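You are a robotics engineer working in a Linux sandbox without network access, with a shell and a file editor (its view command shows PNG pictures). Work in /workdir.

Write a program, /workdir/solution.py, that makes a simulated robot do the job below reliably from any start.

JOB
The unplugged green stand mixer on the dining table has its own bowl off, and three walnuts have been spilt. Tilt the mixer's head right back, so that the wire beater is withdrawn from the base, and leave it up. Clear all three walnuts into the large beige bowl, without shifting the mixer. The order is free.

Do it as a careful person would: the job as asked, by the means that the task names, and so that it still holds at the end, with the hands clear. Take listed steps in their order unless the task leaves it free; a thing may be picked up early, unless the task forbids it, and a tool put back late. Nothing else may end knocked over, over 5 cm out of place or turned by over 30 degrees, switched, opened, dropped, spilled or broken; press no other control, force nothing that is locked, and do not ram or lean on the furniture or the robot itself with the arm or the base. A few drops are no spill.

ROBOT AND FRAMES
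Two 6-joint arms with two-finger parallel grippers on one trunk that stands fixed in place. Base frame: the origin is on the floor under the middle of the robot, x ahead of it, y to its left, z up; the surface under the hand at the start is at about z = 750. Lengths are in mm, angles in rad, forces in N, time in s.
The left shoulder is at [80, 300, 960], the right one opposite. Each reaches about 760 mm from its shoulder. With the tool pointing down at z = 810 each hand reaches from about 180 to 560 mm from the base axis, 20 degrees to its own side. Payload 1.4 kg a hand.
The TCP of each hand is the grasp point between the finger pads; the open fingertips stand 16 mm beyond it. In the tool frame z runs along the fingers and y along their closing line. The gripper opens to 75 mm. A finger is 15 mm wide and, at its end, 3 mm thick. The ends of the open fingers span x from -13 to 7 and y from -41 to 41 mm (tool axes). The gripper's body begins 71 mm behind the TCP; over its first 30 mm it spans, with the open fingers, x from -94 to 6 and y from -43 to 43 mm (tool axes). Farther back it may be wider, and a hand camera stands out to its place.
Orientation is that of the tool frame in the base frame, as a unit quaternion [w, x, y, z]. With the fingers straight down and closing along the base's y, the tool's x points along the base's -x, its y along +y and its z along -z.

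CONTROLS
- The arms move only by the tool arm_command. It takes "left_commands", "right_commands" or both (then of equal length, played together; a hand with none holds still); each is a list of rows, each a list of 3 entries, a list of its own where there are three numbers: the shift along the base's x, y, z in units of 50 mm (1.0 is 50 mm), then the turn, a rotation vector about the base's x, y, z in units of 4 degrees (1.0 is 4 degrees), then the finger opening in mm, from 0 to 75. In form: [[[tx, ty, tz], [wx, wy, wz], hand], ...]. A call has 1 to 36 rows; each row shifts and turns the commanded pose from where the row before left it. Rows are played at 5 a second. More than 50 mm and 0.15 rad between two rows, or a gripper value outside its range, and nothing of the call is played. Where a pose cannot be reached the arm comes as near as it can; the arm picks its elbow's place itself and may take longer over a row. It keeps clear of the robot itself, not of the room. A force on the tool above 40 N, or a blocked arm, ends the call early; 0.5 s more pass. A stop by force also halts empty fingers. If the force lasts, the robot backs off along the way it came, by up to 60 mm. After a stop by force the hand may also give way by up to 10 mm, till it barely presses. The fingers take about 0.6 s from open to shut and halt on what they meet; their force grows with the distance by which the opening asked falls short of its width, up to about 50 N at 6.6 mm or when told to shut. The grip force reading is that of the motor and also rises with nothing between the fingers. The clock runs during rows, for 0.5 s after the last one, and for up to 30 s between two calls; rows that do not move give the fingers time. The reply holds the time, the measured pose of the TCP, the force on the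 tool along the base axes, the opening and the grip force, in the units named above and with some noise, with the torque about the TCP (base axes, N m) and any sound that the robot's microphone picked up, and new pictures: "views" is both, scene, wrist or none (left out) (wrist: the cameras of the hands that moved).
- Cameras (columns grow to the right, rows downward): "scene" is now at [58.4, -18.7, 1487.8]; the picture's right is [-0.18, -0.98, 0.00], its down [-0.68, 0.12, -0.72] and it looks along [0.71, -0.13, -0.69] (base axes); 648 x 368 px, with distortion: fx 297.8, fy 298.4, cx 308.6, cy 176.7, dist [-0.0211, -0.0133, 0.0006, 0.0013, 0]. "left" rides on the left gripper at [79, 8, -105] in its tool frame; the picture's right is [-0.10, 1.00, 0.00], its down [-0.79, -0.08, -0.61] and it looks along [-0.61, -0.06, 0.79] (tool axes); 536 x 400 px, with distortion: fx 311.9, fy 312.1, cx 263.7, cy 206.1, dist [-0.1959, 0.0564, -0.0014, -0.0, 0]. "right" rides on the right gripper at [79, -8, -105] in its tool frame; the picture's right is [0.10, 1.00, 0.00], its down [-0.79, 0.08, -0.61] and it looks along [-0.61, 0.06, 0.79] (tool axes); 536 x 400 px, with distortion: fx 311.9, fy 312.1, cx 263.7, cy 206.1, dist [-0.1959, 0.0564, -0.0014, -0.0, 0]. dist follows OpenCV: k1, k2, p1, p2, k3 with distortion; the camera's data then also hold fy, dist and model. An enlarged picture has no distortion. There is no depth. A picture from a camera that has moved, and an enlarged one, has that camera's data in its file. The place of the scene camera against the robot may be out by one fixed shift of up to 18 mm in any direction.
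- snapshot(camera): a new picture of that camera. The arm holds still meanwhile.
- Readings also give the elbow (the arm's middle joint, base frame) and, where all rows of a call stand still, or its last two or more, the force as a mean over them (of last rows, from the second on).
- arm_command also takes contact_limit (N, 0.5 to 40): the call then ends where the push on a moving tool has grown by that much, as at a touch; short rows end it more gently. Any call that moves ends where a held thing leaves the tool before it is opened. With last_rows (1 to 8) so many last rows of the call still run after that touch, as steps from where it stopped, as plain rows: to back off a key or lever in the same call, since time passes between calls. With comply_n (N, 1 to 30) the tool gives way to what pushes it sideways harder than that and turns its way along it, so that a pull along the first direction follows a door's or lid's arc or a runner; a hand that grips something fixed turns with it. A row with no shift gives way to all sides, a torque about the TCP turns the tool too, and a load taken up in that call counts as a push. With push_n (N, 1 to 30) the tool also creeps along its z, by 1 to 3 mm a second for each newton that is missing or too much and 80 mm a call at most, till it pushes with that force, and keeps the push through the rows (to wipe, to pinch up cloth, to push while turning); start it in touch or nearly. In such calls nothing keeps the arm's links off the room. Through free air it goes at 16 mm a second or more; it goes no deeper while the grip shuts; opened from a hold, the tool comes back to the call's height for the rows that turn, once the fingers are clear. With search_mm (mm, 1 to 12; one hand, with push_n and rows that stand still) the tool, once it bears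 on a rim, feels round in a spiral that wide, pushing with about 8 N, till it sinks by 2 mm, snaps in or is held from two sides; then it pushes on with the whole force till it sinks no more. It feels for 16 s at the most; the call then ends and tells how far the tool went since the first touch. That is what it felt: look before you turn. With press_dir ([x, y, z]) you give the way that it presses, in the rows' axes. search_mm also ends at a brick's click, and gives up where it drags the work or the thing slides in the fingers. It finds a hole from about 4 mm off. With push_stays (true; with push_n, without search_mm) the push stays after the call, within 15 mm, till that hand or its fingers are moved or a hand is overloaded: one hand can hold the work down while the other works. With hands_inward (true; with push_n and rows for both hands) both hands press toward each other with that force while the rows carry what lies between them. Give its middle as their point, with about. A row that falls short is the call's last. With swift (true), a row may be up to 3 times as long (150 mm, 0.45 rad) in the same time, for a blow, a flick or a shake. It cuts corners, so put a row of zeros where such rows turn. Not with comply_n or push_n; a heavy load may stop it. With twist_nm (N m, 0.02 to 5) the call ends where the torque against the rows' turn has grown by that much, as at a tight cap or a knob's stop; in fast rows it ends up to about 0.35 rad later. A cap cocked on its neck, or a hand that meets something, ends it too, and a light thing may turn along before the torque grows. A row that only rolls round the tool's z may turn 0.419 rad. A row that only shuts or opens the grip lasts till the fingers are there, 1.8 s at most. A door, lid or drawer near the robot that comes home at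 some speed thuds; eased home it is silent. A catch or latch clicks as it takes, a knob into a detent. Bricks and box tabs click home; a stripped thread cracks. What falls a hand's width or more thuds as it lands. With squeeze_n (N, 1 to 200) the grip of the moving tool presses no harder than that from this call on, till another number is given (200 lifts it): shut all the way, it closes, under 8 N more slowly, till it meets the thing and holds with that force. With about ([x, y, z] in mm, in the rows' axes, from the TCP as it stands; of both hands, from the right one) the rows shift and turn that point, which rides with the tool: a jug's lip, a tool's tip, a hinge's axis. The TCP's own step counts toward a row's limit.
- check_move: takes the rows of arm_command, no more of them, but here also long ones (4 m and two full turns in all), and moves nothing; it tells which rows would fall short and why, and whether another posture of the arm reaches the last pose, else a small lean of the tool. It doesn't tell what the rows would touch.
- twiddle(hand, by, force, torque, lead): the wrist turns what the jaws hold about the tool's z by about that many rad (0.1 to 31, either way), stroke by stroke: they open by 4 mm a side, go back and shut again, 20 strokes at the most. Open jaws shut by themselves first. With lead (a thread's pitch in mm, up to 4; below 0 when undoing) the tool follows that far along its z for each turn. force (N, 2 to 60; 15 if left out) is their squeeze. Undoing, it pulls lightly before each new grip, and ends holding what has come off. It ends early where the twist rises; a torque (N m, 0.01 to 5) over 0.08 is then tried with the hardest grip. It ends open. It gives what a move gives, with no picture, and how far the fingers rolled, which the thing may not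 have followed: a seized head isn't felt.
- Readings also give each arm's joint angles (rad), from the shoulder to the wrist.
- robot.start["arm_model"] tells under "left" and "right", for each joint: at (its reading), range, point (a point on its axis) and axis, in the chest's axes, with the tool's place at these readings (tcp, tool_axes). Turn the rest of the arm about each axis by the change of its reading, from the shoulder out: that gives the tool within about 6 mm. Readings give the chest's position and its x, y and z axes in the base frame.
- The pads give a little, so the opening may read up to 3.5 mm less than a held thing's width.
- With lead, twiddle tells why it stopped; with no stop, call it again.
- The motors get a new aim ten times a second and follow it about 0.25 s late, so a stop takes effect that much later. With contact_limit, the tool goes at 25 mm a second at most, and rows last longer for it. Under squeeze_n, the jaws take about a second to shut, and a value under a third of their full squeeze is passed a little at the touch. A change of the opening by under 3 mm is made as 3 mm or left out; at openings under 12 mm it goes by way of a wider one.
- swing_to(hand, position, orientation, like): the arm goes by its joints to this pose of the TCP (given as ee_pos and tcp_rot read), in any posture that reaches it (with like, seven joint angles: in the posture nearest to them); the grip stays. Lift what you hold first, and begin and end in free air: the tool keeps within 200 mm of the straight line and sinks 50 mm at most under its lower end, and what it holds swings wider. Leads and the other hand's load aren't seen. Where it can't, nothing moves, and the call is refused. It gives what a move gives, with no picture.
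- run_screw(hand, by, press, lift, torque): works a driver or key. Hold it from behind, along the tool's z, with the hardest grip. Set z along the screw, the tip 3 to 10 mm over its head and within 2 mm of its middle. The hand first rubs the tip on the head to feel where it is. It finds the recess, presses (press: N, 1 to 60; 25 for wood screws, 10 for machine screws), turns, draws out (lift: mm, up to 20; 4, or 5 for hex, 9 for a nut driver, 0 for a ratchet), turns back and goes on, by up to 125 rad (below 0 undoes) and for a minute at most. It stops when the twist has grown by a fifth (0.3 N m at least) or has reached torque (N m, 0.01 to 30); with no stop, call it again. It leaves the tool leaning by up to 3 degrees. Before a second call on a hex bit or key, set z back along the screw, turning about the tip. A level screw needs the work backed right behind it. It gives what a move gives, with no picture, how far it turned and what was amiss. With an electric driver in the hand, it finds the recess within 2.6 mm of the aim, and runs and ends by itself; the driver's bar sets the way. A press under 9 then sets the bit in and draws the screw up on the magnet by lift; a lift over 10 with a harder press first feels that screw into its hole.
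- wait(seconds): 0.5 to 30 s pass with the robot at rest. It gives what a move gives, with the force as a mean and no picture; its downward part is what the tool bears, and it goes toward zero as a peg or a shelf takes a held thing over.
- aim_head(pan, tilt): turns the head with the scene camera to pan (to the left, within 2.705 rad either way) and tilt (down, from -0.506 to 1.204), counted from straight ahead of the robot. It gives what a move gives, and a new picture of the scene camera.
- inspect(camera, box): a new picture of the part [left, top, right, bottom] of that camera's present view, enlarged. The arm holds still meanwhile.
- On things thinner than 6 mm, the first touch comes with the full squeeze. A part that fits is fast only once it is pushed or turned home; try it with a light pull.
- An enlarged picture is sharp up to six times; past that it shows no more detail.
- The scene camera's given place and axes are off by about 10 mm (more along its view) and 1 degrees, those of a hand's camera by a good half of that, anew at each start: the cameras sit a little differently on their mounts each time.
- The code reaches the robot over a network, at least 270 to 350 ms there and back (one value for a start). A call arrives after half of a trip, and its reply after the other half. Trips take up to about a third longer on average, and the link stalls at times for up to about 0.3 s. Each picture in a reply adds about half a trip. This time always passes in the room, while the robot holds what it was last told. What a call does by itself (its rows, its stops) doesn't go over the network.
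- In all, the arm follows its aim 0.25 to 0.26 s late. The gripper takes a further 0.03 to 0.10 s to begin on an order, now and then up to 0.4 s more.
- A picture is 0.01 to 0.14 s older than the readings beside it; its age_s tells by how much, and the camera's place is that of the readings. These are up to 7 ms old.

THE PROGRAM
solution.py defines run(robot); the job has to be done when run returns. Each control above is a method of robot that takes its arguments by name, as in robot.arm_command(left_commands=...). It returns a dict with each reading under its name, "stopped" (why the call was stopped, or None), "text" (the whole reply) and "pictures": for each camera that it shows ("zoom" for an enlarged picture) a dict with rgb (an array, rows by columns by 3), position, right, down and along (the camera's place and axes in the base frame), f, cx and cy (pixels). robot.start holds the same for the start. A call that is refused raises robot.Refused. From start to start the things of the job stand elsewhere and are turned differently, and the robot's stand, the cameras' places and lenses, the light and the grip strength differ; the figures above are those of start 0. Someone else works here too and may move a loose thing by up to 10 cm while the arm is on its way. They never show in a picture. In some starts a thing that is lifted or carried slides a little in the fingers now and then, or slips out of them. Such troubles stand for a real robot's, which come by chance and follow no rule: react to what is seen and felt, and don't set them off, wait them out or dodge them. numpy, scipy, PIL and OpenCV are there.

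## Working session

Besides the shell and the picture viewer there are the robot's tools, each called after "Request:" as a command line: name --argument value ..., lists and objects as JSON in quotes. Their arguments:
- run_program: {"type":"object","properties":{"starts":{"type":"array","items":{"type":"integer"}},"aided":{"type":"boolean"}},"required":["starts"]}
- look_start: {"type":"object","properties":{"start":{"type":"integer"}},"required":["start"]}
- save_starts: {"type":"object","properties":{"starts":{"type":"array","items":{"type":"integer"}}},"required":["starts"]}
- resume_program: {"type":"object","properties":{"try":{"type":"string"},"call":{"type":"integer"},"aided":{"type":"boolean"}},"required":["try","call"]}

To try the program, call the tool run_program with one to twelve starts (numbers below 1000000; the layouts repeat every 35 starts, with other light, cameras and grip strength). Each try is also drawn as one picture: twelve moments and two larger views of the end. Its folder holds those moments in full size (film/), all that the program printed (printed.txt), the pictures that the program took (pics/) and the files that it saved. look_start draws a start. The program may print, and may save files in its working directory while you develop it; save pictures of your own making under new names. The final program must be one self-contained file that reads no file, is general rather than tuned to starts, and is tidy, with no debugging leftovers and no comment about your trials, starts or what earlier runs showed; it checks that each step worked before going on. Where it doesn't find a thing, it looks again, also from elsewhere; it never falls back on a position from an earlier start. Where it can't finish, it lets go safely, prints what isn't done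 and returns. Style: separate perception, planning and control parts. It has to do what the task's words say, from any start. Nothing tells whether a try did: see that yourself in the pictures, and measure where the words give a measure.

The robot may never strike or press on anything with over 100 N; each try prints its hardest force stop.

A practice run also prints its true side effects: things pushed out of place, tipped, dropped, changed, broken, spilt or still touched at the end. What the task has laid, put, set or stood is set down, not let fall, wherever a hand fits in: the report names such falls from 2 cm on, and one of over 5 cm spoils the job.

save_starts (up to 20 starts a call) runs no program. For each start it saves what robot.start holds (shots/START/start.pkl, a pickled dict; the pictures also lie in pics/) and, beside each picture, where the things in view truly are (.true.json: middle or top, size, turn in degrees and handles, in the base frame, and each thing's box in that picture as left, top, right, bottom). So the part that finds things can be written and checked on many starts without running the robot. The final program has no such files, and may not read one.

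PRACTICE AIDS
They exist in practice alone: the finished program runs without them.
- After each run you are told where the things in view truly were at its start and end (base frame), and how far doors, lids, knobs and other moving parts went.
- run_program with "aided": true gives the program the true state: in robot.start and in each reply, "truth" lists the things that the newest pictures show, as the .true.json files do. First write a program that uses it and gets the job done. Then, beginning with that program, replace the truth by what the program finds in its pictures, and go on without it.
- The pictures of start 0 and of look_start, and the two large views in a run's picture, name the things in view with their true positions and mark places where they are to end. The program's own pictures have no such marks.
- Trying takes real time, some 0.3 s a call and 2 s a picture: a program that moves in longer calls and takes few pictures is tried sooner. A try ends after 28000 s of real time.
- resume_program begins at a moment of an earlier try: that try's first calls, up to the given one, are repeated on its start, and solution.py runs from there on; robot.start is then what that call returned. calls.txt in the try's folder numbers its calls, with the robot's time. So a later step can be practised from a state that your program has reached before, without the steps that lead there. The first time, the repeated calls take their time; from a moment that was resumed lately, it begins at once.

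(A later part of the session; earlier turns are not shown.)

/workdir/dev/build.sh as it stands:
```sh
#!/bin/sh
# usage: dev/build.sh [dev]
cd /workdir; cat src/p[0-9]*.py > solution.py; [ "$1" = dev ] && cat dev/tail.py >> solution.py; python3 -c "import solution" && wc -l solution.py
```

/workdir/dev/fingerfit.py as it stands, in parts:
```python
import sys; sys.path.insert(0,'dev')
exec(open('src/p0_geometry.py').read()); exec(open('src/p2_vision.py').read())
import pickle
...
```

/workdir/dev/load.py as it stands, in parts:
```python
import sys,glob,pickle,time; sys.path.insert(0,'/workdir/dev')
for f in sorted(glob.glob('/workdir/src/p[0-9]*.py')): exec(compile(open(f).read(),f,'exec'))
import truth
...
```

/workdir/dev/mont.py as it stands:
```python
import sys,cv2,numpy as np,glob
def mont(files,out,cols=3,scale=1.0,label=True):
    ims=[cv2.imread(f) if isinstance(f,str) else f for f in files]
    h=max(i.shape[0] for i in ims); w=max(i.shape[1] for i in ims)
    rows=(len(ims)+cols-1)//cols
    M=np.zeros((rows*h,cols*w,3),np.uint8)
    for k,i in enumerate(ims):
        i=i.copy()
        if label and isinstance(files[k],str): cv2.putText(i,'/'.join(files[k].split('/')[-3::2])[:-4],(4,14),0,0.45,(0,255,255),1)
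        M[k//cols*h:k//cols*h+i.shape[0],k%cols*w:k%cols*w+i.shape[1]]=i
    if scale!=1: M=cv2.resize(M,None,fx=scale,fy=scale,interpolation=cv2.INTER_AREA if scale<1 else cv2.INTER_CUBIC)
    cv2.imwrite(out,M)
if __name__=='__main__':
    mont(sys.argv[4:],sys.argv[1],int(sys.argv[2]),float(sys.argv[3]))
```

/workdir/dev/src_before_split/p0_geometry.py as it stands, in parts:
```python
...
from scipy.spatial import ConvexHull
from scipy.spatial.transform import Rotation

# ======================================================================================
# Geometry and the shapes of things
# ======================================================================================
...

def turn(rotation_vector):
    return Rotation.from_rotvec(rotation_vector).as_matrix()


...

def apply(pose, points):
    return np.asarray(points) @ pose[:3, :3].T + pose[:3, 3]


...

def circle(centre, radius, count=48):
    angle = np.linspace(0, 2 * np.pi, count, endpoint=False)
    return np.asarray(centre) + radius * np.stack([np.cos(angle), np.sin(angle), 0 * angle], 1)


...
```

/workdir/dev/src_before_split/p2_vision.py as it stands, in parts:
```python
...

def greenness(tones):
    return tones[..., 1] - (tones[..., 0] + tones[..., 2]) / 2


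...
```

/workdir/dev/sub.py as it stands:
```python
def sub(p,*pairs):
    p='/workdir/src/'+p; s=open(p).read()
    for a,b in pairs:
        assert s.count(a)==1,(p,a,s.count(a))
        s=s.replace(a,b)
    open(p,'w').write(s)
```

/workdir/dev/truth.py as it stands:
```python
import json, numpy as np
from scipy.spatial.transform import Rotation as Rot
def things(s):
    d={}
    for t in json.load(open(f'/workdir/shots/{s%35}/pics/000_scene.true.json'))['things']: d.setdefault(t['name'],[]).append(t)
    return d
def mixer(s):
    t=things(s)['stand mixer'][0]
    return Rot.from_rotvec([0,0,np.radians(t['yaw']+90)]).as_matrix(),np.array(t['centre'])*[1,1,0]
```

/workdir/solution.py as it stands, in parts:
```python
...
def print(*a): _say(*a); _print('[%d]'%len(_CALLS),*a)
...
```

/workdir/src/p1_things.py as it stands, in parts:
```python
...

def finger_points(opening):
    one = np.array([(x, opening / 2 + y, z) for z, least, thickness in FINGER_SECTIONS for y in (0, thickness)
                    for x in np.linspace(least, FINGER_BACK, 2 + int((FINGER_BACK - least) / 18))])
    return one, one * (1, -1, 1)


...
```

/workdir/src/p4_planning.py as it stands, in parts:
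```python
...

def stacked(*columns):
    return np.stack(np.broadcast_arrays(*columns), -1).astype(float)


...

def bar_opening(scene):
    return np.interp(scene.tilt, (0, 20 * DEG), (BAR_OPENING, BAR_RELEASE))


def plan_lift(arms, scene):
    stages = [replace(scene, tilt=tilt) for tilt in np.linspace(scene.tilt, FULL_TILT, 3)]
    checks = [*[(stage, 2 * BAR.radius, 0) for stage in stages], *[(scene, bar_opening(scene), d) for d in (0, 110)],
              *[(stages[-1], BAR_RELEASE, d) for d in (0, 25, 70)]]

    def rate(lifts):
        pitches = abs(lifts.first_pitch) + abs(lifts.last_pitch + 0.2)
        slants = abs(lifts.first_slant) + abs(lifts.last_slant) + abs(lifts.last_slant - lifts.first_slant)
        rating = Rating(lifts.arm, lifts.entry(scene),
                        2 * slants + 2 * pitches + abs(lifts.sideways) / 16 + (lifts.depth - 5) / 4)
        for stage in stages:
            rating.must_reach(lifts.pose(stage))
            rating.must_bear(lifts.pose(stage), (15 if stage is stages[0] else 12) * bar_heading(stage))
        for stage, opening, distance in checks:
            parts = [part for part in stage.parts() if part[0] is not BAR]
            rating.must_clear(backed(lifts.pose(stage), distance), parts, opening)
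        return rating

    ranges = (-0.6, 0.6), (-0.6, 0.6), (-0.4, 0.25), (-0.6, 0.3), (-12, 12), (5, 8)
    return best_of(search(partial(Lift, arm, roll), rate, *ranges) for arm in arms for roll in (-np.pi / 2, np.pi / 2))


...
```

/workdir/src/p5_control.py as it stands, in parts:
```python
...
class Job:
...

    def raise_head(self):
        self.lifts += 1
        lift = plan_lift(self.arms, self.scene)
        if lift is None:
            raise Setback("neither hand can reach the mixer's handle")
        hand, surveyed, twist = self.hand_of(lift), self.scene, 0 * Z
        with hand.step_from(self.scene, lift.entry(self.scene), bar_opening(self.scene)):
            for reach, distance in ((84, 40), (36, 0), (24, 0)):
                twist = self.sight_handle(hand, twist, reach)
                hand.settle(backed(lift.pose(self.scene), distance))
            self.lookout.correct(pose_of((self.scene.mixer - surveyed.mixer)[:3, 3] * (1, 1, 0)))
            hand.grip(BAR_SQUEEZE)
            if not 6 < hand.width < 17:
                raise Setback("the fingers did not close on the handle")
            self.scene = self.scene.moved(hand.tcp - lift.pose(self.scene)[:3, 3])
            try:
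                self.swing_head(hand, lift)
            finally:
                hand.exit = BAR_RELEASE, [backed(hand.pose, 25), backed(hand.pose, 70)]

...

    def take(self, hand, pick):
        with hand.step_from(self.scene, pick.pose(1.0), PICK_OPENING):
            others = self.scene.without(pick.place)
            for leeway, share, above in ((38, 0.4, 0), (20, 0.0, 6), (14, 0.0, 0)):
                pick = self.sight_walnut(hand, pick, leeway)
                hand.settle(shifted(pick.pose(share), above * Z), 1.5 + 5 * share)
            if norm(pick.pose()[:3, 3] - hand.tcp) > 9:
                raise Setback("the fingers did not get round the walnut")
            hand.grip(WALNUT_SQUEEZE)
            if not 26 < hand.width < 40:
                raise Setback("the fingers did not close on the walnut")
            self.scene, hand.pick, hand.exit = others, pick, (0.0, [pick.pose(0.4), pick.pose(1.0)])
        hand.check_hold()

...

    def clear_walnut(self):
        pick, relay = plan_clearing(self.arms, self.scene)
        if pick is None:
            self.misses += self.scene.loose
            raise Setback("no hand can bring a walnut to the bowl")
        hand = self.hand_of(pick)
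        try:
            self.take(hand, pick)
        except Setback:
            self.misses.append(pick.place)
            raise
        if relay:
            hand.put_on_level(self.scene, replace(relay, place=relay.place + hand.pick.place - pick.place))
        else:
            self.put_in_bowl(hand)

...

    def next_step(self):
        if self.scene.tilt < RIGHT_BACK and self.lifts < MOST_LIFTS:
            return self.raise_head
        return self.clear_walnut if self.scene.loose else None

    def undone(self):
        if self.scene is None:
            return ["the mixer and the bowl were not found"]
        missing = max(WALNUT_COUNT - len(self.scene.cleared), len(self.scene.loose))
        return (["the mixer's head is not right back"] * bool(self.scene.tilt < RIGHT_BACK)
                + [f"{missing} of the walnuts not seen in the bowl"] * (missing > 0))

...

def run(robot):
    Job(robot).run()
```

Request:
run_program --starts '[0,1,6,8,12,29]' --aided true

```text
start 0: the program ran to its end; ended at 516 s after 213 calls; force stops 0; side effects: none; picture: runs/022_start0/film.png
truly, at the start (base frame, mm): stand mixer head middle [731.0, -150.0, 1036.0], turned to -0.0 degrees (shut 0.0, open 50.0); walnut middle [590.0, -220.0, 800.0], turned 0.0 degrees; batter bowl middle [575.0, 162.0, 796.0], turned 28.0 degrees; walnut middle [590.0, -80.0, 800.0], turned 0.0 degrees; walnut middle [610.0, -150.0, 806.0], turned 0.0 degrees; stand mixer beater middle [650.0, -150.0, 881.0], turned to 0.0 degrees (shut 0.0, open 180.0); stand mixer middle [720.0, -150.0, 862.0], turned -90.0 degrees
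truly, at the end (base frame, mm): stand mixer head middle [816.0, -150.0, 1112.0], turned to 49.9 degrees (shut 0.0, open 50.0); walnut middle [585.0, 194.0, 771.0], turned -20.0 degrees; batter bowl middle [575.0, 162.0, 796.0], turned 28.0 degrees; walnut middle [543.0, 171.0, 771.0], turned 11.0 degrees; walnut middle [574.0, 138.0, 773.0], turned 121.0 degrees
truly, parts that move: stand mixer head turns from 0 (shut) to 50 (open) degrees: -0 at the start, -0 to 50 on the way, 49.9 at the end; stand mixer beater turns from 0 (shut) to 180 (open) degrees: 0 at the start, 0 to 0.1 on the way, 0.1 at the end; stand mixer speed dial turns from 0 (shut) to 120 (open) degrees: 0 at the start, 0 to 0 on the way, 0 at the end
[0] FAULT bowl 0 0.64
[73] BOWL believed off by [-48.7 -65.8   0. ]
[90] Setback: the hand cannot reach into the bowl.
[213] Done: the head is right back and the walnuts are in the bowl.
[213] time 513.0 cpu 124

start 1: the program ran to its end; ended at 401 s after 160 calls; force stops 0; side effects: none; picture: runs/022_start1/film.png
truly, at the start (base frame, mm): stand mixer head middle [681.0, -100.0, 1036.0], turned to -0.0 degrees (shut 0.0, open 50.0); walnut middle [540.0, -170.0, 800.0], turned 0.0 degrees; batter bowl middle [552.0, 191.0, 796.0], turned -163.0 degrees; walnut middle [540.0, -30.0, 800.0], turned 0.0 degrees; walnut middle [560.0, -100.0, 806.0], turned 0.0 degrees; stand mixer beater middle [600.0, -100.0, 881.0], turned to 0.0 degrees (shut 0.0, open 180.0); stand mixer middle [670.0, -100.0, 862.0], turned -90.0 degrees
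truly, at the end (base frame, mm): stand mixer head middle [766.0, -100.0, 1112.0], turned to 49.9 degrees (shut 0.0, open 50.0); walnut middle [522.0, 200.0, 771.0], turned 21.0 degrees; batter bowl middle [552.0, 191.0, 796.0], turned -163.0 degrees; walnut middle [559.0, 199.0, 771.0], turned -9.0 degrees; walnut middle [568.0, 157.0, 771.0], turned 95.0 degrees
truly, parts that move: stand mixer head turns from 0 (shut) to 50 (open) degrees: -0 at the start, -0 to 50 on the way, 49.9 at the end; stand mixer beater turns from 0 (shut) to 180 (open) degrees: 0 at the start, 0 to 0.1 on the way, 0.1 at the end; stand mixer speed dial turns from 0 (shut) to 120 (open) degrees: 0 at the start, 0 to 0 on the way, 0 at the end
[0] FAULT bowl 1 0.5
[82] BOWL believed off by [63.8 21.3  0. ]
[160] Done: the head is right back and the walnuts are in the bowl.
[160] time 398.5 cpu 101

start 6: the program ran to its end; ended at 382 s after 161 calls; force stops 0; side effects: none; picture: runs/022_start6/film.png
truly, at the start (base frame, mm): stand mixer head middle [729.0, 22.0, 1036.0], turned to -0.0 degrees (shut 0.0, open 50.0); walnut middle [679.0, -127.0, 800.0], turned 45.0 degrees; batter bowl middle [399.0, 123.0, 796.0], turned -162.0 degrees; walnut middle [580.0, -28.0, 800.0], turned 45.0 degrees; walnut middle [643.0, -64.0, 806.0], turned 45.0 degrees; stand mixer beater middle [672.0, -35.0, 881.0], turned to 0.0 degrees (shut 0.0, open 180.0); stand mixer plug middle [792.0, 255.0, 771.0], turned 45.0 degrees; stand mixer middle [721.0, 14.0, 862.0], turned -45.0 degrees
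truly, at the end (base frame, mm): stand mixer head middle [788.0, 82.0, 1111.0], turned to 49.6 degrees (shut 0.0, open 50.0); walnut middle [376.0, 99.0, 771.0], turned 71.0 degrees; batter bowl middle [399.0, 123.0, 796.0], turned -162.0 degrees; walnut middle [426.0, 106.0, 771.0], turned 134.0 degrees; walnut middle [373.0, 144.0, 771.0], turned 36.0 degrees; iron teapot middle [117.0, 705.0, 953.0], turned 135.0 degrees; black box lid middle [114.0, 764.0, 870.0], turned -45.0 degrees; black wooden box middle [114.0, 764.0, 806.0], turned -45.0 degrees
truly, parts that move: stand mixer head turns from 0 (shut) to 50 (open) degrees: -0 at the start, -0 to 50 on the way, 49.6 at the end; stand mixer beater turns from 0 (shut) to 180 (open) degrees: 0 at the start, 0 to 0.1 on the way, 0.1 at the end; stand mixer speed dial turns from 0 (shut) to 120 (open) degrees: 0 at the start, 0 to 0 on the way, 0 at the end
[0] FAULT bowl 0 0.64
[83] BOWL believed off by [ -2.5 -77.1   0. ]
[161] Done: the head is right back and the walnuts are in the bowl.
[161] time 379.6 cpu 92

start 8: the program ran to its end; ended at 351 s after 133 calls; force stops 0; side effects: none; picture: runs/022_start8/film.png
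truly, at the start (base frame, mm): stand mixer head middle [681.0, 0.0, 1036.0], turned to -0.0 degrees (shut 0.0, open 50.0); walnut middle [540.0, -70.0, 800.0], turned 0.0 degrees; batter bowl middle [493.0, 273.0, 796.0], turned -100.0 degrees; walnut middle [540.0, 70.0, 800.0], turned 0.0 degrees; walnut middle [560.0, 0.0, 806.0], turned 0.0 degrees; stand mixer beater middle [600.0, 0.0, 881.0], turned to 0.0 degrees (shut 0.0, open 180.0); stand mixer middle [670.0, 0.0, 862.0], turned -90.0 degrees
truly, at the end (base frame, mm): stand mixer head middle [766.0, 0.0, 1112.0], turned to 49.9 degrees (shut 0.0, open 50.0); walnut middle [453.0, 272.0, 773.0], turned 46.0 degrees; batter bowl middle [493.0, 273.0, 796.0], turned -100.0 degrees; walnut middle [487.0, 268.0, 772.0], turned 31.0 degrees; walnut middle [501.0, 302.0, 773.0], turned -111.0 degrees
truly, parts that move: stand mixer head turns from 0 (shut) to 50 (open) degrees: -0 at the start, -0 to 50 on the way, 49.9 at the end; stand mixer beater turns from 0 (shut) to 180 (open) degrees: 0 at the start, 0 to 0.1 on the way, 0.1 at the end; stand mixer speed dial turns from 0 (shut) to 120 (open) degrees: 0 at the start, 0 to 0 on the way, 0 at the end
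[0] FAULT bowl 0 0.11
[54] BOWL believed off by [-3.2 68.4  0. ]
[133] Done: the head is right back and the walnuts are in the bowl.
[133] time 348.2 cpu 102

start 12: the program ran to its end; ended at 357 s after 138 calls; force stops 0; side effects: none; picture: runs/022_start12/film.png
truly, at the start (base frame, mm): stand mixer head middle [693.0, -13.0, 1036.0], turned to -0.0 degrees (shut 0.0, open 50.0); walnut middle [643.0, -163.0, 800.0], turned 45.0 degrees; batter bowl middle [407.0, 134.0, 796.0], turned 5.0 degrees; walnut middle [544.0, -64.0, 800.0], turned 45.0 degrees; walnut middle [608.0, -99.0, 806.0], turned 45.0 degrees; stand mixer beater middle [636.0, -71.0, 881.0], turned to 0.0 degrees (shut 0.0, open 180.0); stand mixer plug middle [757.0, 219.0, 771.0], turned 45.0 degrees; stand mixer middle [686.0, -21.0, 862.0], turned -45.0 degrees
truly, at the end (base frame, mm): stand mixer head middle [754.0, 47.0, 1112.0], turned to 49.9 degrees (shut 0.0, open 50.0); walnut middle [384.0, 116.0, 771.0], turned 61.0 degrees; batter bowl middle [407.0, 134.0, 796.0], turned 5.0 degrees; walnut middle [376.0, 161.0, 773.0], turned 30.0 degrees; walnut middle [431.0, 123.0, 773.0], turned 76.0 degrees; iron teapot middle [81.0, 670.0, 953.0], turned 135.0 degrees; black box lid middle [78.0, 729.0, 870.0], turned -45.0 degrees; black wooden box middle [78.0, 729.0, 806.0], turned -45.0 degrees
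truly, parts that move: stand mixer head turns from 0 (shut) to 50 (open) degrees: -0 at the start, -0 to 50 on the way, 49.9 at the end; stand mixer beater turns from 0 (shut) to 180 (open) degrees: 0 at the start, 0 to 0.1 on the way, 0.1 at the end
[0] FAULT bowl 2 0.56
[112] BOWL believed off by [ 39.1 -28.6   0. ]
[138] Done: the head is right back and the walnuts are in the bowl.
[138] time 353.8 cpu 96

start 29: the program ran to its end; ended at 317 s after 128 calls; force stops 0; side effects: none; picture: runs/022_start29/film.png
truly, at the start (base frame, mm): stand mixer head middle [623.0, -128.0, 1036.0], turned to -0.0 degrees (shut 0.0, open 50.0); walnut middle [474.0, -78.0, 800.0], turned -45.0 degrees; batter bowl middle [697.0, 178.0, 796.0], turned 29.0 degrees; walnut middle [573.0, 21.0, 800.0], turned -45.0 degrees; walnut middle [537.0, -42.0, 806.0], turned -45.0 degrees; stand mixer speed dial middle [624.0, -232.0, 1038.0], turned to 0.0 degrees (shut 0.0, open 120.0); stand mixer beater middle [566.0, -71.0, 881.0], turned to 0.0 degrees (shut 0.0, open 180.0); stand mixer middle [615.0, -120.0, 862.0], turned -135.0 degrees; stand mixer cord middle [799.0, -273.0, 761.0]
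truly, at the end (base frame, mm): stand mixer head middle [683.0, -188.0, 1112.0], turned to 49.9 degrees (shut 0.0, open 50.0); walnut middle [678.0, 188.0, 771.0], turned -21.0 degrees; batter bowl middle [697.0, 178.0, 796.0], turned 29.0 degrees; walnut middle [707.0, 140.0, 773.0], turned 88.0 degrees; walnut middle [730.0, 186.0, 771.0], turned 107.0 degrees; stand mixer speed dial middle [667.0, -275.0, 1056.0], turned to 0.0 degrees (shut 0.0, open 120.0); stand mixer middle [615.0, -120.0, 862.0], turned -135.0 degrees
truly, parts that move: stand mixer head turns from 0 (shut) to 50 (open) degrees: -0 at the start, -0 to 50 on the way, 49.9 at the end; stand mixer speed dial turns from 0 (shut) to 120 (open) degrees: 0 at the start, 0 to 0 on the way, 0 at the end; stand mixer beater turns from 0 (shut) to 180 (open) degrees: 0 at the start, 0 to 0 on the way, 0 at the end
[0] FAULT bowl 1 0.86
[83] BOWL believed off by [-63.8  30.2   0. ]
[128] Done: the head is right back and the walnuts are in the bowl.
[128] time 314.1 cpu 79
```

```bash
cd /workdir && dev/build.sh && python3 - <<'EOF'
import ast,re,collections
s=open('solution.py').read(); L=s.split('\n')
print('long',[(i+1,len(l)) for i,l in enumerate(L) if len(l)>120])
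print('trailing',[i+1 for i,l in enumerate(L) if l!=l.rstrip()])
print('triple blank',[i+1 for i in range(len(L)-3) if L[i]==L[i+1]==L[i+2]==''])
for i,l in enumerate(L):
    if re.match(r'(def |class |@|# =====)',l) and not re.match(r'(@|#)',L[i-1]) and not (L[i-1]==L[i-2]==''): print('blank before',i+1,l[:40])
t=ast.parse(s); names=collections.Counter(re.findall(r'[A-Za-z_]\w*',s))
defs=set()
for n in ast.walk(t):
    if isinstance(n,(ast.FunctionDef,ast.ClassDef)): defs.add(n.name)
    if isinstance(n,ast.Name) and isinstance(n.ctx,ast.Store): defs.add(n.id)
    if isinstance(n,ast.Attribute) and isinstance(n.ctx,ast.Store): defs.add(n.attr)
    if isinstance(n,ast.alias): defs.add(n.asname or n.name)
    if isinstance(n,ast.arg): defs.add(n.arg)
print('once',[d for d in defs if names[d]<2])
for f in ast.walk(t):
    if isinstance(f,ast.FunctionDef):
        st={n.id for n in ast.walk(f) if isinstance(n,ast.Name) and isinstance(n.ctx,ast.Store)}|{a.arg for a in f.args.args}
        ld={n.id for n in ast.walk(f) if isinstance(n,ast.Name) and isinstance(n.ctx,ast.Load)}
        u=st-ld-{'_','self'}
        if u: print('unused',f.name,u)
print('no doc',[n.name for n in t.body if isinstance(n,(ast.FunctionDef,ast.ClassDef)) and not ast.get_docstring(n)])
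EOF
python3 -m pyflakes solution.py 2>&1 | head -3; grep -n -i "truth\|open(\|pickle\|debug\|trial\|start [0-9]" solution.py
```

```text
1618 solution.py
long []
trailing []
triple blank [232]
blank before 18 # ======================================
blank before 458 # ======================================
once []
unused hides {'eye'}
no doc ['vec', 'norm', 'unit', 'turn', 'apply', 'inverse', 'shifted', 'circle', 'finger_points', 'moved_parts', 'greenness', 'best_of', 'stacked', 'bar_opening', 'plan_lift', 'run']
python3.13: No module named pyflakes
```

```bash
cd /workdir && cat > /tmp/e.py <<'EOF'
exec(open('/workdir/dev/sub.py').read())
import glob
sub('p0_geometry.py',
('''import Rotation

# ===''','''import Rotation


# ==='''),
('''def turn(rotation_vector):
''','''def turn(rotation_vector):
    """The rotation matrix for a rotation vector."""
'''),
('''def apply(pose, points):
''','''def apply(pose, points):
    """Points given in a pose's own frame, in the frame that the pose is given in."""
'''),
('''def circle(centre, radius, count=48):
''','''def circle(centre, radius, count=48):
    """Evenly spaced points on a level circle."""
'''))
sub('p1_things.py',
('''def finger_points(opening):
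''','''def finger_points(opening):
    """Points that span each of the two fingers."""
'''))
sub('p2_vision.py',
('''def greenness(tones):
''','''def greenness(tones):
    """How much more green than red and blue some log tones are."""
'''))
sub('p4_planning.py',
('''def stacked(*columns):
''','''def stacked(*columns):
    """A vector from numbers, or a stack of vectors where some of them are arrays."""
'''),
('''def bar_opening(scene):
''','''def bar_opening(scene):
    """How wide the fingers open to go round the handle; there is less room once the head is tilted."""
'''),
('''def plan_lift(arms, scene):
''','''def plan_lift(arms, scene):
    """The best hand and hold for tilting the head the rest of the way back, or None."""
'''))
sub('p5_control.py',
('''def run(robot):
''','''def run(robot):
    """Do the whole job."""
'''),
('''    def raise_head(self):
''','''    def raise_head(self):
        """Close in on the handle by the hand's camera, grip it, and swing the head back."""
'''),
('''    def take(self, hand, pick):
''','''    def take(self, hand, pick):
        """Close in on a walnut by the hand's camera, grip it, and lift it."""
'''),
('''    def clear_walnut(self):
''','''    def clear_walnut(self):
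        """Bring one walnut into the bowl, or to a place from which the other hand can."""
'''),
('''    def next_step(self):
''','''    def next_step(self):
        """The step that the scene calls for, or None."""
'''),
('''    def undone(self):
''','''    def undone(self):
        """What the scene shows to be left of the job, in words."""
'''))
for i,p in enumerate(sorted(glob.glob('/workdir/src/p[0-9]*.py'))):
    s=open(p).read().strip('\n')+'\n'
    open(p,'w').write(('\n\n' if i else '')+s)
EOF
python3 /tmp/e.py && dev/build.sh && python3 - <<'EOF'
import re
s=open('/workdir/solution.py').read(); L=s.split('\n')
print('long',[(i+1,len(l)) for i,l in enumerate(L) if len(l)>120])
print('triple blank',[i+1 for i in range(len(L)-3) if L[i]==L[i+1]==L[i+2]==''])
for i,l in enumerate(L):
    if re.match(r'(def |class |@|# =====)',l) and not re.match(r'(@|#)',L[i-1]) and not (L[i-1]==L[i-2]==''): print('blank before',i+1,l[:40])
print([l.strip() for l in L if '#' in l and '====' not in l])
EOF
tail -8 solution.py; md5sum solution.py; cp solution.py dev/solution_final_a.py
```

```text
1633 solution.py
long []
triple blank []
['# Geometry and the shapes of things', "# The mixer's frame lies on the floor under its middle, and x runs from its front to its back.", 'BOWL_BODY = Block(np.vstack([circle(z * Z, radius + 2, 24) for radius, z in BOWL.section.ends]))  # as if full', 'WALNUT_CORE = Ball(WALNUT.radius - 3)  # a walnut that may be brushed', 'WALNUT_SEAT = 14.5  # from its flat underside to its centre', "# The hand, in the tool's frame. A finger's sections are (z, least x, thickness).", 'STIFFNESS = 1000 * vec(80, 80, 80, 10, 10, 10)  # N mm per rad', 'self.mishaps = []  # the poses from which a step has failed', '# Perception', '# Planning', "WALNUT_HOLD = vec(-0.5,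 0, 7)  # held here, a walnut's underside stands about 3 mm beyond the fingertips", 'STEADY_SPARE = 30.0  # an arm that is stretched farther than this cannot be placed finely', 'EASY_FLEX = 0.25  # how far a soft joint may give under a load at no cost', '# Control', 'TRAVEL_PACE, CARRY_PACE, NEAR_PACE = 36.0, 22.0, 10.0  # mm a row', "TOUCH = 11.0  # more force than the joints' friction shows", 'self.pick = None  # how the walnut in the fingers was picked', 'self.exit = None  # the least opening and the poses that lead out of a tight place', 'self.misses = []  # the places from which a walnut could not be taken', "# ----- The mixer's head", '# ----- The walnuts', '# ----- Looking round', '# ----- The job as a whole']
                print(f"Setback: {setback}.")
        undone = "; ".join(self.undone())
        print(f"Not done: {undone}." if undone else "Done: the head is right back and the walnuts are in the bowl.")


def run(robot):
    """Do the whole job."""
    Job(robot).run()
93e9e0f5e0dc34ba57833829b03022e4  solution.py
```

Request:
run_program --starts '[212,213,214,215,216,217,218,219,220,221,222,223]'

```text
start 212: the program ran to its end; ended at 345 s after 138 calls; force stops 0; side effects: none; picture: runs/023_start212/film.png
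truly, at the start (base frame, mm): stand mixer head middle [681.0, 0.0, 1036.0], turned to -0.0 degrees (shut 0.0, open 50.0); walnut middle [540.0, -70.0, 800.0], turned 0.0 degrees; batter bowl middle [473.0, 280.0, 796.0], turned -17.0 degrees; walnut middle [540.0, 70.0, 800.0], turned 0.0 degrees; walnut middle [560.0, 0.0, 806.0], turned 0.0 degrees; stand mixer beater middle [600.0, 0.0, 881.0], turned to 0.0 degrees (shut 0.0, open 180.0); stand mixer middle [670.0, 0.0, 862.0], turned -90.0 degrees
truly, at the end (base frame, mm): stand mixer head middle [766.0, 0.0, 1112.0], turned to 49.9 degrees (shut 0.0, open 50.0); walnut middle [444.0, 278.0, 771.0], turned 30.0 degrees; batter bowl middle [473.0, 280.0, 796.0], turned -17.0 degrees; walnut middle [478.0, 282.0, 771.0], turned 25.0 degrees; walnut middle [471.0, 321.0, 773.0], turned -85.0 degrees
truly, parts that move: stand mixer head turns from 0 (shut) to 50 (open) degrees: -0 at the start, -0 to 50 on the way, 49.9 at the end; stand mixer beater turns from 0 (shut) to 180 (open) degrees: 0 at the start, 0 to 0 on the way, 0 at the end; stand mixer speed dial turns from 0 (shut) to 120 (open) degrees: 0 at the start, 0 to 0 on the way, 0 at the end
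Done: the head is right back and the walnuts are in the bowl.

start 213: the program ran to its end; ended at 394 s after 156 calls; force stops 0; side effects: none; picture: runs/023_start213/film.png
truly, at the start (base frame, mm): stand mixer head middle [681.0, -100.0, 1036.0], turned to -0.0 degrees (shut 0.0, open 50.0); walnut middle [540.0, -170.0, 800.0], turned 0.0 degrees; batter bowl middle [566.0, 226.0, 796.0], turned 162.0 degrees; walnut middle [540.0, -30.0, 800.0], turned 0.0 degrees; walnut middle [560.0, -100.0, 806.0], turned 0.0 degrees; stand mixer beater middle [600.0, -100.0, 881.0], turned to 0.0 degrees (shut 0.0, open 180.0); stand mixer middle [670.0, -100.0, 862.0], turned -90.0 degrees
truly, at the end (base frame, mm): stand mixer head middle [766.0, -100.0, 1112.0], turned to 49.9 degrees (shut 0.0, open 50.0); walnut middle [535.0, 237.0, 771.0], turned 19.0 degrees; batter bowl middle [566.0, 226.0, 796.0], turned 162.0 degrees; walnut middle [576.0, 200.0, 771.0], turned 79.0 degrees; walnut middle [586.0, 240.0, 771.0], turned -68.0 degrees; stand mixer beater middle [596.0, -100.0, 1074.0], turned to 0.1 degrees (shut 0.0, open 180.0)
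truly, parts that move: stand mixer head turns from 0 (shut) to 50 (open) degrees: -0 at the start, -0 to 50 on the way, 49.9 at the end; stand mixer beater turns from 0 (shut) to 180 (open) degrees: 0 at the start, 0 to 0.1 on the way, 0.1 at the end; stand mixer speed dial turns from 0 (shut) to 120 (open) degrees: 0 at the start, 0 to 0 on the way, 0 at the end
Done: the head is right back and the walnuts are in the bowl.

start 214: the program ran to its end; ended at 454 s after 183 calls; force stops 0; side effects: none; picture: runs/023_start214/film.png
truly, at the start (base frame, mm): stand mixer head middle [731.0, -150.0, 1036.0], turned to -0.0 degrees (shut 0.0, open 50.0); walnut middle [590.0, -220.0, 800.0], turned 0.0 degrees; batter bowl middle [576.0, 177.0, 796.0], turned -19.0 degrees; walnut middle [590.0, -80.0, 800.0], turned 0.0 degrees; walnut middle [610.0, -150.0, 806.0], turned 0.0 degrees; stand mixer beater middle [650.0, -150.0, 881.0], turned to 0.0 degrees (shut 0.0, open 180.0); stand mixer middle [720.0, -150.0, 862.0], turned -90.0 degrees
truly, at the end (base frame, mm): stand mixer head middle [816.0, -150.0, 1112.0], turned to 49.9 degrees (shut 0.0, open 50.0); walnut middle [547.0, 192.0, 771.0], turned 9.0 degrees; batter bowl middle [576.0, 177.0, 796.0], turned -19.0 degrees; walnut middle [571.0, 154.0, 773.0], turned 73.0 degrees; walnut middle [597.0, 207.0, 771.0], turned 12.0 degrees
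truly, parts that move: stand mixer head turns from 0 (shut) to 50 (open) degrees: -0 at the start, -0 to 50 on the way, 49.9 at the end; stand mixer beater turns from 0 (shut) to 180 (open) degrees: 0 at the start, 0 to 0.1 on the way, 0.1 at the end; stand mixer speed dial turns from 0 (shut) to 120 (open) degrees: 0 at the start, 0 to 0 on the way, 0 at the end
Done: the head is right back and the walnuts are in the bowl.

start 215: the program ran to its end; ended at 488 s after 198 calls; force stops 0; side effects: none; picture: runs/023_start215/film.png
truly, at the start (base frame, mm): stand mixer head middle [731.0, -150.0, 1036.0], turned to -0.0 degrees (shut 0.0, open 50.0); walnut middle [590.0, -220.0, 800.0], turned 0.0 degrees; batter bowl middle [584.0, 173.0, 796.0], turned 169.0 degrees; walnut middle [590.0, -80.0, 800.0], turned 0.0 degrees; walnut middle [610.0, -150.0, 806.0], turned 0.0 degrees; stand mixer beater middle [650.0, -150.0, 881.0], turned to 0.0 degrees (shut 0.0, open 180.0); stand mixer middle [720.0, -150.0, 862.0], turned -90.0 degrees
truly, at the end (base frame, mm): stand mixer head middle [816.0, -150.0, 1112.0], turned to 49.9 degrees (shut 0.0, open 50.0); walnut middle [554.0, 188.0, 771.0], turned 13.0 degrees; batter bowl middle [584.0, 173.0, 796.0], turned 169.0 degrees; walnut middle [577.0, 147.0, 771.0], turned 78.0 degrees; walnut middle [605.0, 201.0, 771.0], turned 10.0 degrees
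truly, parts that move: stand mixer head turns from 0 (shut) to 50 (open) degrees: -0 at the start, -0 to 50 on the way, 49.9 at the end; stand mixer beater turns from 0 (shut) to 180 (open) degrees: 0 at the start, 0 to 0.1 on the way, 0.1 at the end; stand mixer speed dial turns from 0 (shut) to 120 (open) degrees: 0 at the start, 0 to 0 on the way, 0 at the end
Done: the head is right back and the walnuts are in the bowl.

start 216: the program ran to its end; ended at 347 s after 139 calls; force stops 0; side effects: none; picture: runs/023_start216/film.png
truly, at the start (base frame, mm): stand mixer head middle [729.0, 22.0, 1036.0], turned to -0.0 degrees (shut 0.0, open 50.0); walnut middle [679.0, -127.0, 800.0], turned 45.0 degrees; batter bowl middle [399.0, 123.0, 796.0], turned -162.0 degrees; walnut middle [580.0, -28.0, 800.0], turned 45.0 degrees; walnut middle [643.0, -64.0, 806.0], turned 45.0 degrees; stand mixer beater middle [672.0, -35.0, 881.0], turned to 0.0 degrees (shut 0.0, open 180.0); stand mixer plug middle [792.0, 255.0, 771.0], turned 45.0 degrees; stand mixer middle [721.0, 14.0, 862.0], turned -45.0 degrees
truly, at the end (base frame, mm): stand mixer head middle [789.0, 82.0, 1111.0], turned to 49.6 degrees (shut 0.0, open 50.0); walnut middle [377.0, 103.0, 771.0], turned 63.0 degrees; batter bowl middle [399.0, 123.0, 796.0], turned -162.0 degrees; walnut middle [428.0, 112.0, 771.0], turned 139.0 degrees; walnut middle [382.0, 150.0, 773.0], turned 41.0 degrees; black box lid middle [114.0, 764.0, 870.0], turned -45.0 degrees; black wooden box middle [114.0, 764.0, 806.0], turned -45.0 degrees
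truly, parts that move: stand mixer head turns from 0 (shut) to 50 (open) degrees: -0 at the start, -0 to 50 on the way, 49.6 at the end; stand mixer beater turns from 0 (shut) to 180 (open) degrees: 0 at the start, 0 to 0.1 on the way, 0.1 at the end; stand mixer speed dial turns from 0 (shut) to 120 (open) degrees: 0 at the start, 0 to 0 on the way, 0 at the end
Done: the head is right back and the walnuts are in the bowl.

start 217: the program ran to its end; ended at 419 s after 167 calls; force stops 0; side effects: none; picture: runs/023_start217/film.png
truly, at the start (base frame, mm): stand mixer head middle [681.0, -100.0, 1036.0], turned to -0.0 degrees (shut 0.0, open 50.0); walnut middle [540.0, -170.0, 800.0], turned 0.0 degrees; batter bowl middle [564.0, 227.0, 796.0], turned -121.0 degrees; walnut middle [540.0, -30.0, 800.0], turned 0.0 degrees; walnut middle [560.0, -100.0, 806.0], turned 0.0 degrees; stand mixer beater middle [600.0, -100.0, 881.0], turned to 0.0 degrees (shut 0.0, open 180.0); stand mixer middle [670.0, -100.0, 862.0], turned -90.0 degrees
truly, at the end (base frame, mm): stand mixer head middle [766.0, -100.0, 1112.0], turned to 49.9 degrees (shut 0.0, open 50.0); walnut middle [536.0, 234.0, 771.0], turned 32.0 degrees; batter bowl middle [564.0, 227.0, 796.0], turned -121.0 degrees; walnut middle [560.0, 196.0, 771.0], turned 85.0 degrees; walnut middle [579.0, 259.0, 771.0], turned -53.0 degrees; stand mixer beater middle [596.0, -100.0, 1074.0], turned to 0.1 degrees (shut 0.0, open 180.0)
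truly, parts that move: stand mixer head turns from 0 (shut) to 50 (open) degrees: -0 at the start, -0 to 50 on the way, 49.9 at the end; stand mixer beater turns from 0 (shut) to 180 (open) degrees: 0 at the start, 0 to 0.1 on the way, 0.1 at the end; stand mixer speed dial turns from 0 (shut) to 120 (open) degrees: 0 at the start, 0 to 0 on the way, 0 at the end
Done: the head is right back and the walnuts are in the bowl.

start 218: the program ran to its end; ended at 343 s after 136 calls; force stops 0; side effects: none; picture: runs/023_start218/film.png
truly, at the start (base frame, mm): stand mixer head middle [681.0, 0.0, 1036.0], turned to -0.0 degrees (shut 0.0, open 50.0); walnut middle [540.0, -70.0, 800.0], turned 0.0 degrees; batter bowl middle [493.0, 273.0, 796.0], turned -100.0 degrees; walnut middle [540.0, 70.0, 800.0], turned 0.0 degrees; walnut middle [560.0, 0.0, 806.0], turned 0.0 degrees; stand mixer beater middle [600.0, 0.0, 881.0], turned to 0.0 degrees (shut 0.0, open 180.0); stand mixer middle [670.0, 0.0, 862.0], turned -90.0 degrees
truly, at the end (base frame, mm): stand mixer head middle [766.0, 0.0, 1112.0], turned to 49.9 degrees (shut 0.0, open 50.0); walnut middle [474.0, 276.0, 771.0], turned 22.0 degrees; batter bowl middle [493.0, 273.0, 796.0], turned -100.0 degrees; walnut middle [508.0, 278.0, 772.0], turned 27.0 degrees; walnut middle [497.0, 234.0, 772.0], turned 86.0 degrees
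truly, parts that move: stand mixer head turns from 0 (shut) to 50 (open) degrees: -0 at the start, -0 to 50 on the way, 49.9 at the end; stand mixer beater turns from 0 (shut) to 180 (open) degrees: 0 at the start, 0 to 0.1 on the way, 0.1 at the end; stand mixer speed dial turns from 0 (shut) to 120 (open) degrees: 0 at the start, 0 to 0 on the way, 0 at the end
Done: the head is right back and the walnuts are in the bowl.

start 219: the program ran to its end; ended at 357 s after 136 calls; force stops 0; side effects: none; picture: runs/023_start219/film.png
truly, at the start (base frame, mm): stand mixer head middle [693.0, -13.0, 1036.0], turned to -0.0 degrees (shut 0.0, open 50.0); walnut middle [643.0, -163.0, 800.0], turned 45.0 degrees; batter bowl middle [354.0, 60.0, 796.0], turned 9.0 degrees; walnut middle [544.0, -64.0, 800.0], turned 45.0 degrees; walnut middle [608.0, -99.0, 806.0], turned 45.0 degrees; stand mixer beater middle [636.0, -71.0, 881.0], turned to 0.0 degrees (shut 0.0, open 180.0); stand mixer plug middle [757.0, 219.0, 771.0], turned 45.0 degrees; stand mixer middle [686.0, -21.0, 862.0], turned -45.0 degrees
truly, at the end (base frame, mm): stand mixer head middle [754.0, 47.0, 1112.0], turned to 49.8 degrees (shut 0.0, open 50.0); walnut middle [334.0, 38.0, 771.0], turned 78.0 degrees; batter bowl middle [354.0, 60.0, 796.0], turned 9.0 degrees; walnut middle [358.0, 61.0, 772.0], turned 87.0 degrees; walnut middle [336.0, 94.0, 771.0], turned -70.0 degrees; iron teapot lid middle [93.0, 658.0, 962.0], turned -45.0 degrees; iron teapot middle [81.0, 670.0, 953.0], turned 135.0 degrees; black box lid middle [78.0, 729.0, 870.0], turned -45.0 degrees; black wooden box middle [78.0, 729.0, 806.0], turned -45.0 degrees
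truly, parts that move: stand mixer head turns from 0 (shut) to 50 (open) degrees: -0 at the start, -0 to 50 on the way, 49.8 at the end; stand mixer beater turns from 0 (shut) to 180 (open) degrees: 0 at the start, 0 to 0.1 on the way, 0.1 at the end; stand mixer speed dial turns from 0 (shut) to 120 (open) degrees: 0 at the start, 0 to 0 on the way, 0 at the end
Done: the head is right back and the walnuts are in the bowl.

start 220: the program ran to its end; ended at 337 s after 123 calls; force stops 0; side effects: none; picture: runs/023_start220/film.png
truly, at the start (base frame, mm): stand mixer head middle [681.0, 0.0, 1036.0], turned to -0.0 degrees (shut 0.0, open 50.0); walnut middle [540.0, -70.0, 800.0], turned 0.0 degrees; batter bowl middle [460.0, 294.0, 796.0], turned 45.0 degrees; walnut middle [540.0, 70.0, 800.0], turned 0.0 degrees; walnut middle [560.0, 0.0, 806.0], turned 0.0 degrees; stand mixer beater middle [600.0, 0.0, 881.0], turned to 0.0 degrees (shut 0.0, open 180.0); stand mixer middle [670.0, 0.0, 862.0], turned -90.0 degrees
truly, at the end (base frame, mm): stand mixer head middle [766.0, 0.0, 1112.0], turned to 49.9 degrees (shut 0.0, open 50.0); walnut middle [442.0, 295.0, 771.0], turned 26.0 degrees; batter bowl middle [460.0, 294.0, 796.0], turned 45.0 degrees; walnut middle [475.0, 291.0, 774.0], turned 38.0 degrees; walnut middle [460.0, 335.0, 773.0], turned -111.0 degrees
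truly, parts that move: stand mixer head turns from 0 (shut) to 50 (open) degrees: -0 at the start, -0 to 50 on the way, 49.9 at the end; stand mixer beater turns from 0 (shut) to 180 (open) degrees: 0 at the start, 0 to 0 on the way, 0 at the end; stand mixer speed dial turns from 0 (shut) to 120 (open) degrees: 0 at the start, 0 to 0 on the way, 0 at the end
Done: the head is right back and the walnuts are in the bowl.

start 221: the program ran to its end; ended at 261 s after 104 calls; force stops 0; side effects: none; picture: runs/023_start221/film.png
truly, at the start (base frame, mm): stand mixer head middle [729.0, 22.0, 1036.0], turned to -0.0 degrees (shut 0.0, open 50.0); walnut middle [679.0, -127.0, 800.0], turned 45.0 degrees; batter bowl middle [387.0, 64.0, 796.0], turned -142.0 degrees; walnut middle [580.0, -28.0, 800.0], turned 45.0 degrees; walnut middle [643.0, -64.0, 806.0], turned 45.0 degrees; stand mixer beater middle [672.0, -35.0, 881.0], turned to 0.0 degrees (shut 0.0, open 180.0); stand mixer plug middle [792.0, 255.0, 771.0], turned 45.0 degrees; stand mixer middle [721.0, 14.0, 862.0], turned -45.0 degrees
truly, at the end (base frame, mm): stand mixer head middle [729.0, 22.0, 1036.0], turned to -0.0 degrees (shut 0.0, open 50.0); walnut middle [359.0, 41.0, 771.0], turned 65.0 degrees; batter bowl middle [387.0, 64.0, 796.0], turned -142.0 degrees; walnut middle [410.0, 36.0, 771.0], turned 112.0 degrees; walnut middle [366.0, 84.0, 771.0], turned 27.0 degrees; iron teapot lid middle [128.0, 694.0, 962.0], turned -45.0 degrees; iron teapot middle [117.0, 705.0, 953.0], turned 135.0 degrees; black box lid middle [114.0, 764.0, 870.0], turned -45.0 degrees; black wooden box middle [114.0, 764.0, 806.0], turned -45.0 degrees
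truly, parts that move: stand mixer head turns from 0 (shut) to 50 (open) degrees: -0 at the start, -0 to 0.2 on the way, -0 at the end; stand mixer beater turns from 0 (shut) to 180 (open) degrees: 0 at the start, 0 to 0 on the way, 0 at the end; stand mixer speed dial turns from 0 (shut) to 120 (open) degrees: 0 at the start, 0 to 0 on the way, 0 at the end
Setback: neither hand can reach the mixer's handle.
Setback: neither hand can reach the mixer's handle.
Setback: neither hand can reach the mixer's handle.
Setback: neither hand can reach the mixer's handle.
Setback: neither hand can reach the mixer's handle.
Setback: neither hand can reach the mixer's handle.
Not done: the mixer's head is not right back.

start 222: the program ran to its end; ended at 364 s after 141 calls; force stops 0; side effects: none; picture: runs/023_start222/film.png
truly, at the start (base frame, mm): stand mixer head middle [693.0, -13.0, 1036.0], turned to -0.0 degrees (shut 0.0, open 50.0); walnut middle [643.0, -163.0, 800.0], turned 45.0 degrees; batter bowl middle [407.0, 134.0, 796.0], turned 5.0 degrees; walnut middle [544.0, -64.0, 800.0], turned 45.0 degrees; walnut middle [608.0, -99.0, 806.0], turned 45.0 degrees; stand mixer beater middle [636.0, -71.0, 881.0], turned to 0.0 degrees (shut 0.0, open 180.0); stand mixer plug middle [757.0, 219.0, 771.0], turned 45.0 degrees; stand mixer middle [686.0, -21.0, 862.0], turned -45.0 degrees
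truly, at the end (base frame, mm): stand mixer head middle [754.0, 47.0, 1112.0], turned to 49.9 degrees (shut 0.0, open 50.0); walnut middle [387.0, 117.0, 771.0], turned 68.0 degrees; batter bowl middle [407.0, 134.0, 796.0], turned 5.0 degrees; walnut middle [437.0, 111.0, 771.0], turned 106.0 degrees; walnut middle [379.0, 163.0, 773.0], turned -18.0 degrees; black box lid middle [78.0, 729.0, 870.0], turned -45.0 degrees; black wooden box middle [78.0, 729.0, 806.0], turned -45.0 degrees
truly, parts that move: stand mixer head turns from 0 (shut) to 50 (open) degrees: -0 at the start, -0 to 50 on the way, 49.9 at the end; stand mixer beater turns from 0 (shut) to 180 (open) degrees: 0 at the start, 0 to 0.1 on the way, 0.1 at the end
Done: the head is right back and the walnuts are in the bowl.

start 223: the program ran to its end; ended at 388 s after 161 calls; force stops 0; side effects: none; picture: runs/023_start223/film.png
truly, at the start (base frame, mm): stand mixer head middle [681.0, -100.0, 1036.0], turned to -0.0 degrees (shut 0.0, open 50.0); walnut middle [540.0, -170.0, 800.0], turned 0.0 degrees; batter bowl middle [545.0, 196.0, 796.0], turned -13.0 degrees; walnut middle [540.0, -30.0, 800.0], turned 0.0 degrees; walnut middle [560.0, -100.0, 806.0], turned 0.0 degrees; stand mixer beater middle [600.0, -100.0, 881.0], turned to 0.0 degrees (shut 0.0, open 180.0); stand mixer middle [670.0, -100.0, 862.0], turned -90.0 degrees
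truly, at the end (base frame, mm): stand mixer head middle [766.0, -100.0, 1112.0], turned to 49.9 degrees (shut 0.0, open 50.0); walnut middle [513.0, 199.0, 771.0], turned 26.0 degrees; batter bowl middle [545.0, 196.0, 796.0], turned -13.0 degrees; walnut middle [547.0, 197.0, 771.0], turned 64.0 degrees; walnut middle [555.0, 233.0, 771.0], turned -57.0 degrees
truly, parts that move: stand mixer head turns from 0 (shut) to 50 (open) degrees: -0 at the start, -0 to 50 on the way, 49.9 at the end; stand mixer beater turns from 0 (shut) to 180 (open) degrees: 0 at the start, 0 to 0.1 on the way, 0.1 at the end; stand mixer speed dial turns from 0 (shut) to 120 (open) degrees: 0 at the start, 0 to 0 on the way, 0 at the end
Done: the head is right back and the walnuts are in the bowl.
```

```bash
cd /workdir; ls runs/023_start221 runs/023_start221/pics | head -50; head -30 runs/023_start221/calls.txt | cut -c1-160; cat dev/load.py; cat dev/plantest.py
```

```text
runs/023_start221:
calls.txt
film
film.png
pics
printed.txt
solution.py

runs/023_start221/pics:
000_left.json
000_left.png
000_right.json
000_right.png
000_scene.json
000_scene.png
004_scene.json
004_scene.png
005_zoom.json
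005_zoom.png
006_zoom.json
006_zoom.png
008_zoom.json
008_zoom.png
009_scene.json
009_scene.png
010_zoom.json
010_zoom.png
011_zoom.json
011_zoom.png
012_zoom.json
012_zoom.png
013_scene.json
013_scene.png
014_zoom.json
014_zoom.png
015_zoom.json
015_zoom.png
016_zoom.json
016_zoom.png
017_scene.json
017_scene.png
018_zoom.json
018_zoom.png
019_zoom.json
019_zoom.png
020_zoom.json
020_zoom.png
021_scene.json
021_scene.png
022_zoom.json
1 2.7 s arm_command
2 5.4 s arm_command
3 5.8 s snapshot
4 10.3 s inspect
5 11.9 s inspect
6 12.7 s inspect
7 14.6 s snapshot
8 15.2 s inspect
9 16.0 s inspect
10 16.8 s inspect
11 18.9 s snapshot
12 19.6 s inspect
13 20.4 s inspect
14 21.1 s inspect
15 23.1 s snapshot
16 23.8 s inspect
17 24.7 s inspect
18 25.4 s inspect
19 27.5 s snapshot
20 28.2 s inspect
21 29.0 s inspect
22 29.7 s inspect
23 32.0 s snapshot
24 32.6 s inspect
25 33.4 s inspect
26 34.0 s inspect
27 36.1 s snapshot
28 36.9 s inspect
29 37.8 s inspect
30 38.5 s inspect
import sys,glob,pickle,time; sys.path.insert(0,'/workdir/dev')
for f in sorted(glob.glob('/workdir/src/p[0-9]*.py')): exec(compile(open(f).read(),f,'exec'))
import truth
from mont import mont
np.set_printoptions(suppress=True,linewidth=200,precision=1)
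def true_scene(s,tilt=0.):
    M,C=truth.mixer(s); T=truth.things(s); sc=Scene(pose_of(C,M),tilt,vec(*T['batter bowl'][0]['centre'][:2],0))
    return replace(sc,loose=tuple(sc.resting(apply(sc.mixer,[(-130,70,0),(-110,0,0),(-130,-70,0)]))))
def zyz(R):
    a=Rotation.from_matrix(R).as_euler('ZYZ',degrees=True); return np.round([a[0],180-a[1],a[2]])
def unpack(x):
    if isinstance(x,tuple) and x and isinstance(x[0],str):
        if x[0]=='View':
            v=View(dict(rgb=cv2.imdecode(x[1],1),right=x[2][:3,0],down=x[2][:3,1],along=x[2][:3,2],position=x[2][:3,3],f=x[4][0],fy=x[4][1],cx=x[5][0],cy=x[5][1],dist=x[6])); v.pose=x[3]; return v
        if x[0]=='View2':
            v=globals()[x[7]](dict(rgb=cv2.imdecode(x[1],1),right=x[2][:3,0],down=x[2][:3,1],along=x[2][:3,2],position=x[2][:3,3],f=x[4][0],fy=x[4][1],cx=x[5][0],cy=x[5][1],dist=x[6]),covers=unpack(x[8]),pivot=x[9]); v.pose=x[3]; return v
        if x[0]=='Screen': return Screen(x[1],x[2])
        if x[0]=='Scene': return Scene(*x[1:])
        if x[0]=='Name': return globals()[x[1]]
        if x[0]=='Block': return Block(x[1])
    if isinstance(x,list): return [unpack(v) for v in x]
    if isinstance(x,dict): return {k:unpack(v) for k,v in x.items()}
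    if isinstance(x,np.ndarray) and x.dtype==np.float32: return x.astype(float)
    return x
def entries(run,name=None,calls=None):
    L,C=pickle.load(open(run+'/log.pkl','rb'))
    for n,c,a,k,r,t in L:
        if (name is None or n==name) and (calls is None or c in calls): yield n,c,unpack(a),unpack(k),unpack(r),t
def draw(v,parts,im=None,label=''):
    im=v.rgb[:,:,::-1].copy() if im is None else im
    if parts:
        o=Outline(v,parts)
        if len(o.part):
            off,cl=o.edges(3)
            for p,f,c in zip(o.pixels,off,cl): cv2.circle(im,tuple(int(a) for a in p*4),4,(0,255,0) if c>.04 and abs(f)<1.8 else (0,0,255),-1,shift=2)
    if label: cv2.putText(im,label,(4,14),0,.5,(0,255,255),1)
    return im
exec(open('/workdir/dev/load.py').read())
import warnings; warnings.simplefilter('ignore')
arms=[Arm('left'),Arm('right')]
def info(p,sc,o,**k):
    q,sp=p.arm.joints(p.pose()); return 'spare %.0f room %.1f merit %.1f'%(sp,room_at(p.arm,sc.parts(),q,o,**k),p.merit)
for s in map(int,sys.argv[1:]):
    sc=true_scene(s); t=time.time(); print('start',s,sc.mixer[:2,3],sc.bowl)
    l=plan_lift(arms,sc); a=l.arm; print('  lift',a.name,np.degrees([l.roll,l.first_slant,l.last_slant,l.first_pitch,l.last_pitch]),round(l.sideways),round(l.depth),round(l.merit,1),[round(float(a.joints(l.pose(replace(sc,tilt=x)))[1])) for x in(0,FULL_TILT)],round(time.time()-t,1))
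    sc=replace(sc,tilt=FULL_TILT)
    for a in arms:
        t=time.time()
        print('  pick',a.name,[p and (zyz(p.axes)[:2].tolist(),round(float(p.merit),1)) for p in [plan_pick(a,sc,w) for w in sc.loose]],round(time.time()-t,1))
        t=time.time(); d=plan_drop_off(a,sc,vec(-2,0,7))
        if d: print('  drop',a.name,d.place-sc.bowl,zyz(d.axes),d.way_out,info(d,sc,46),round(time.time()-t,1))
```

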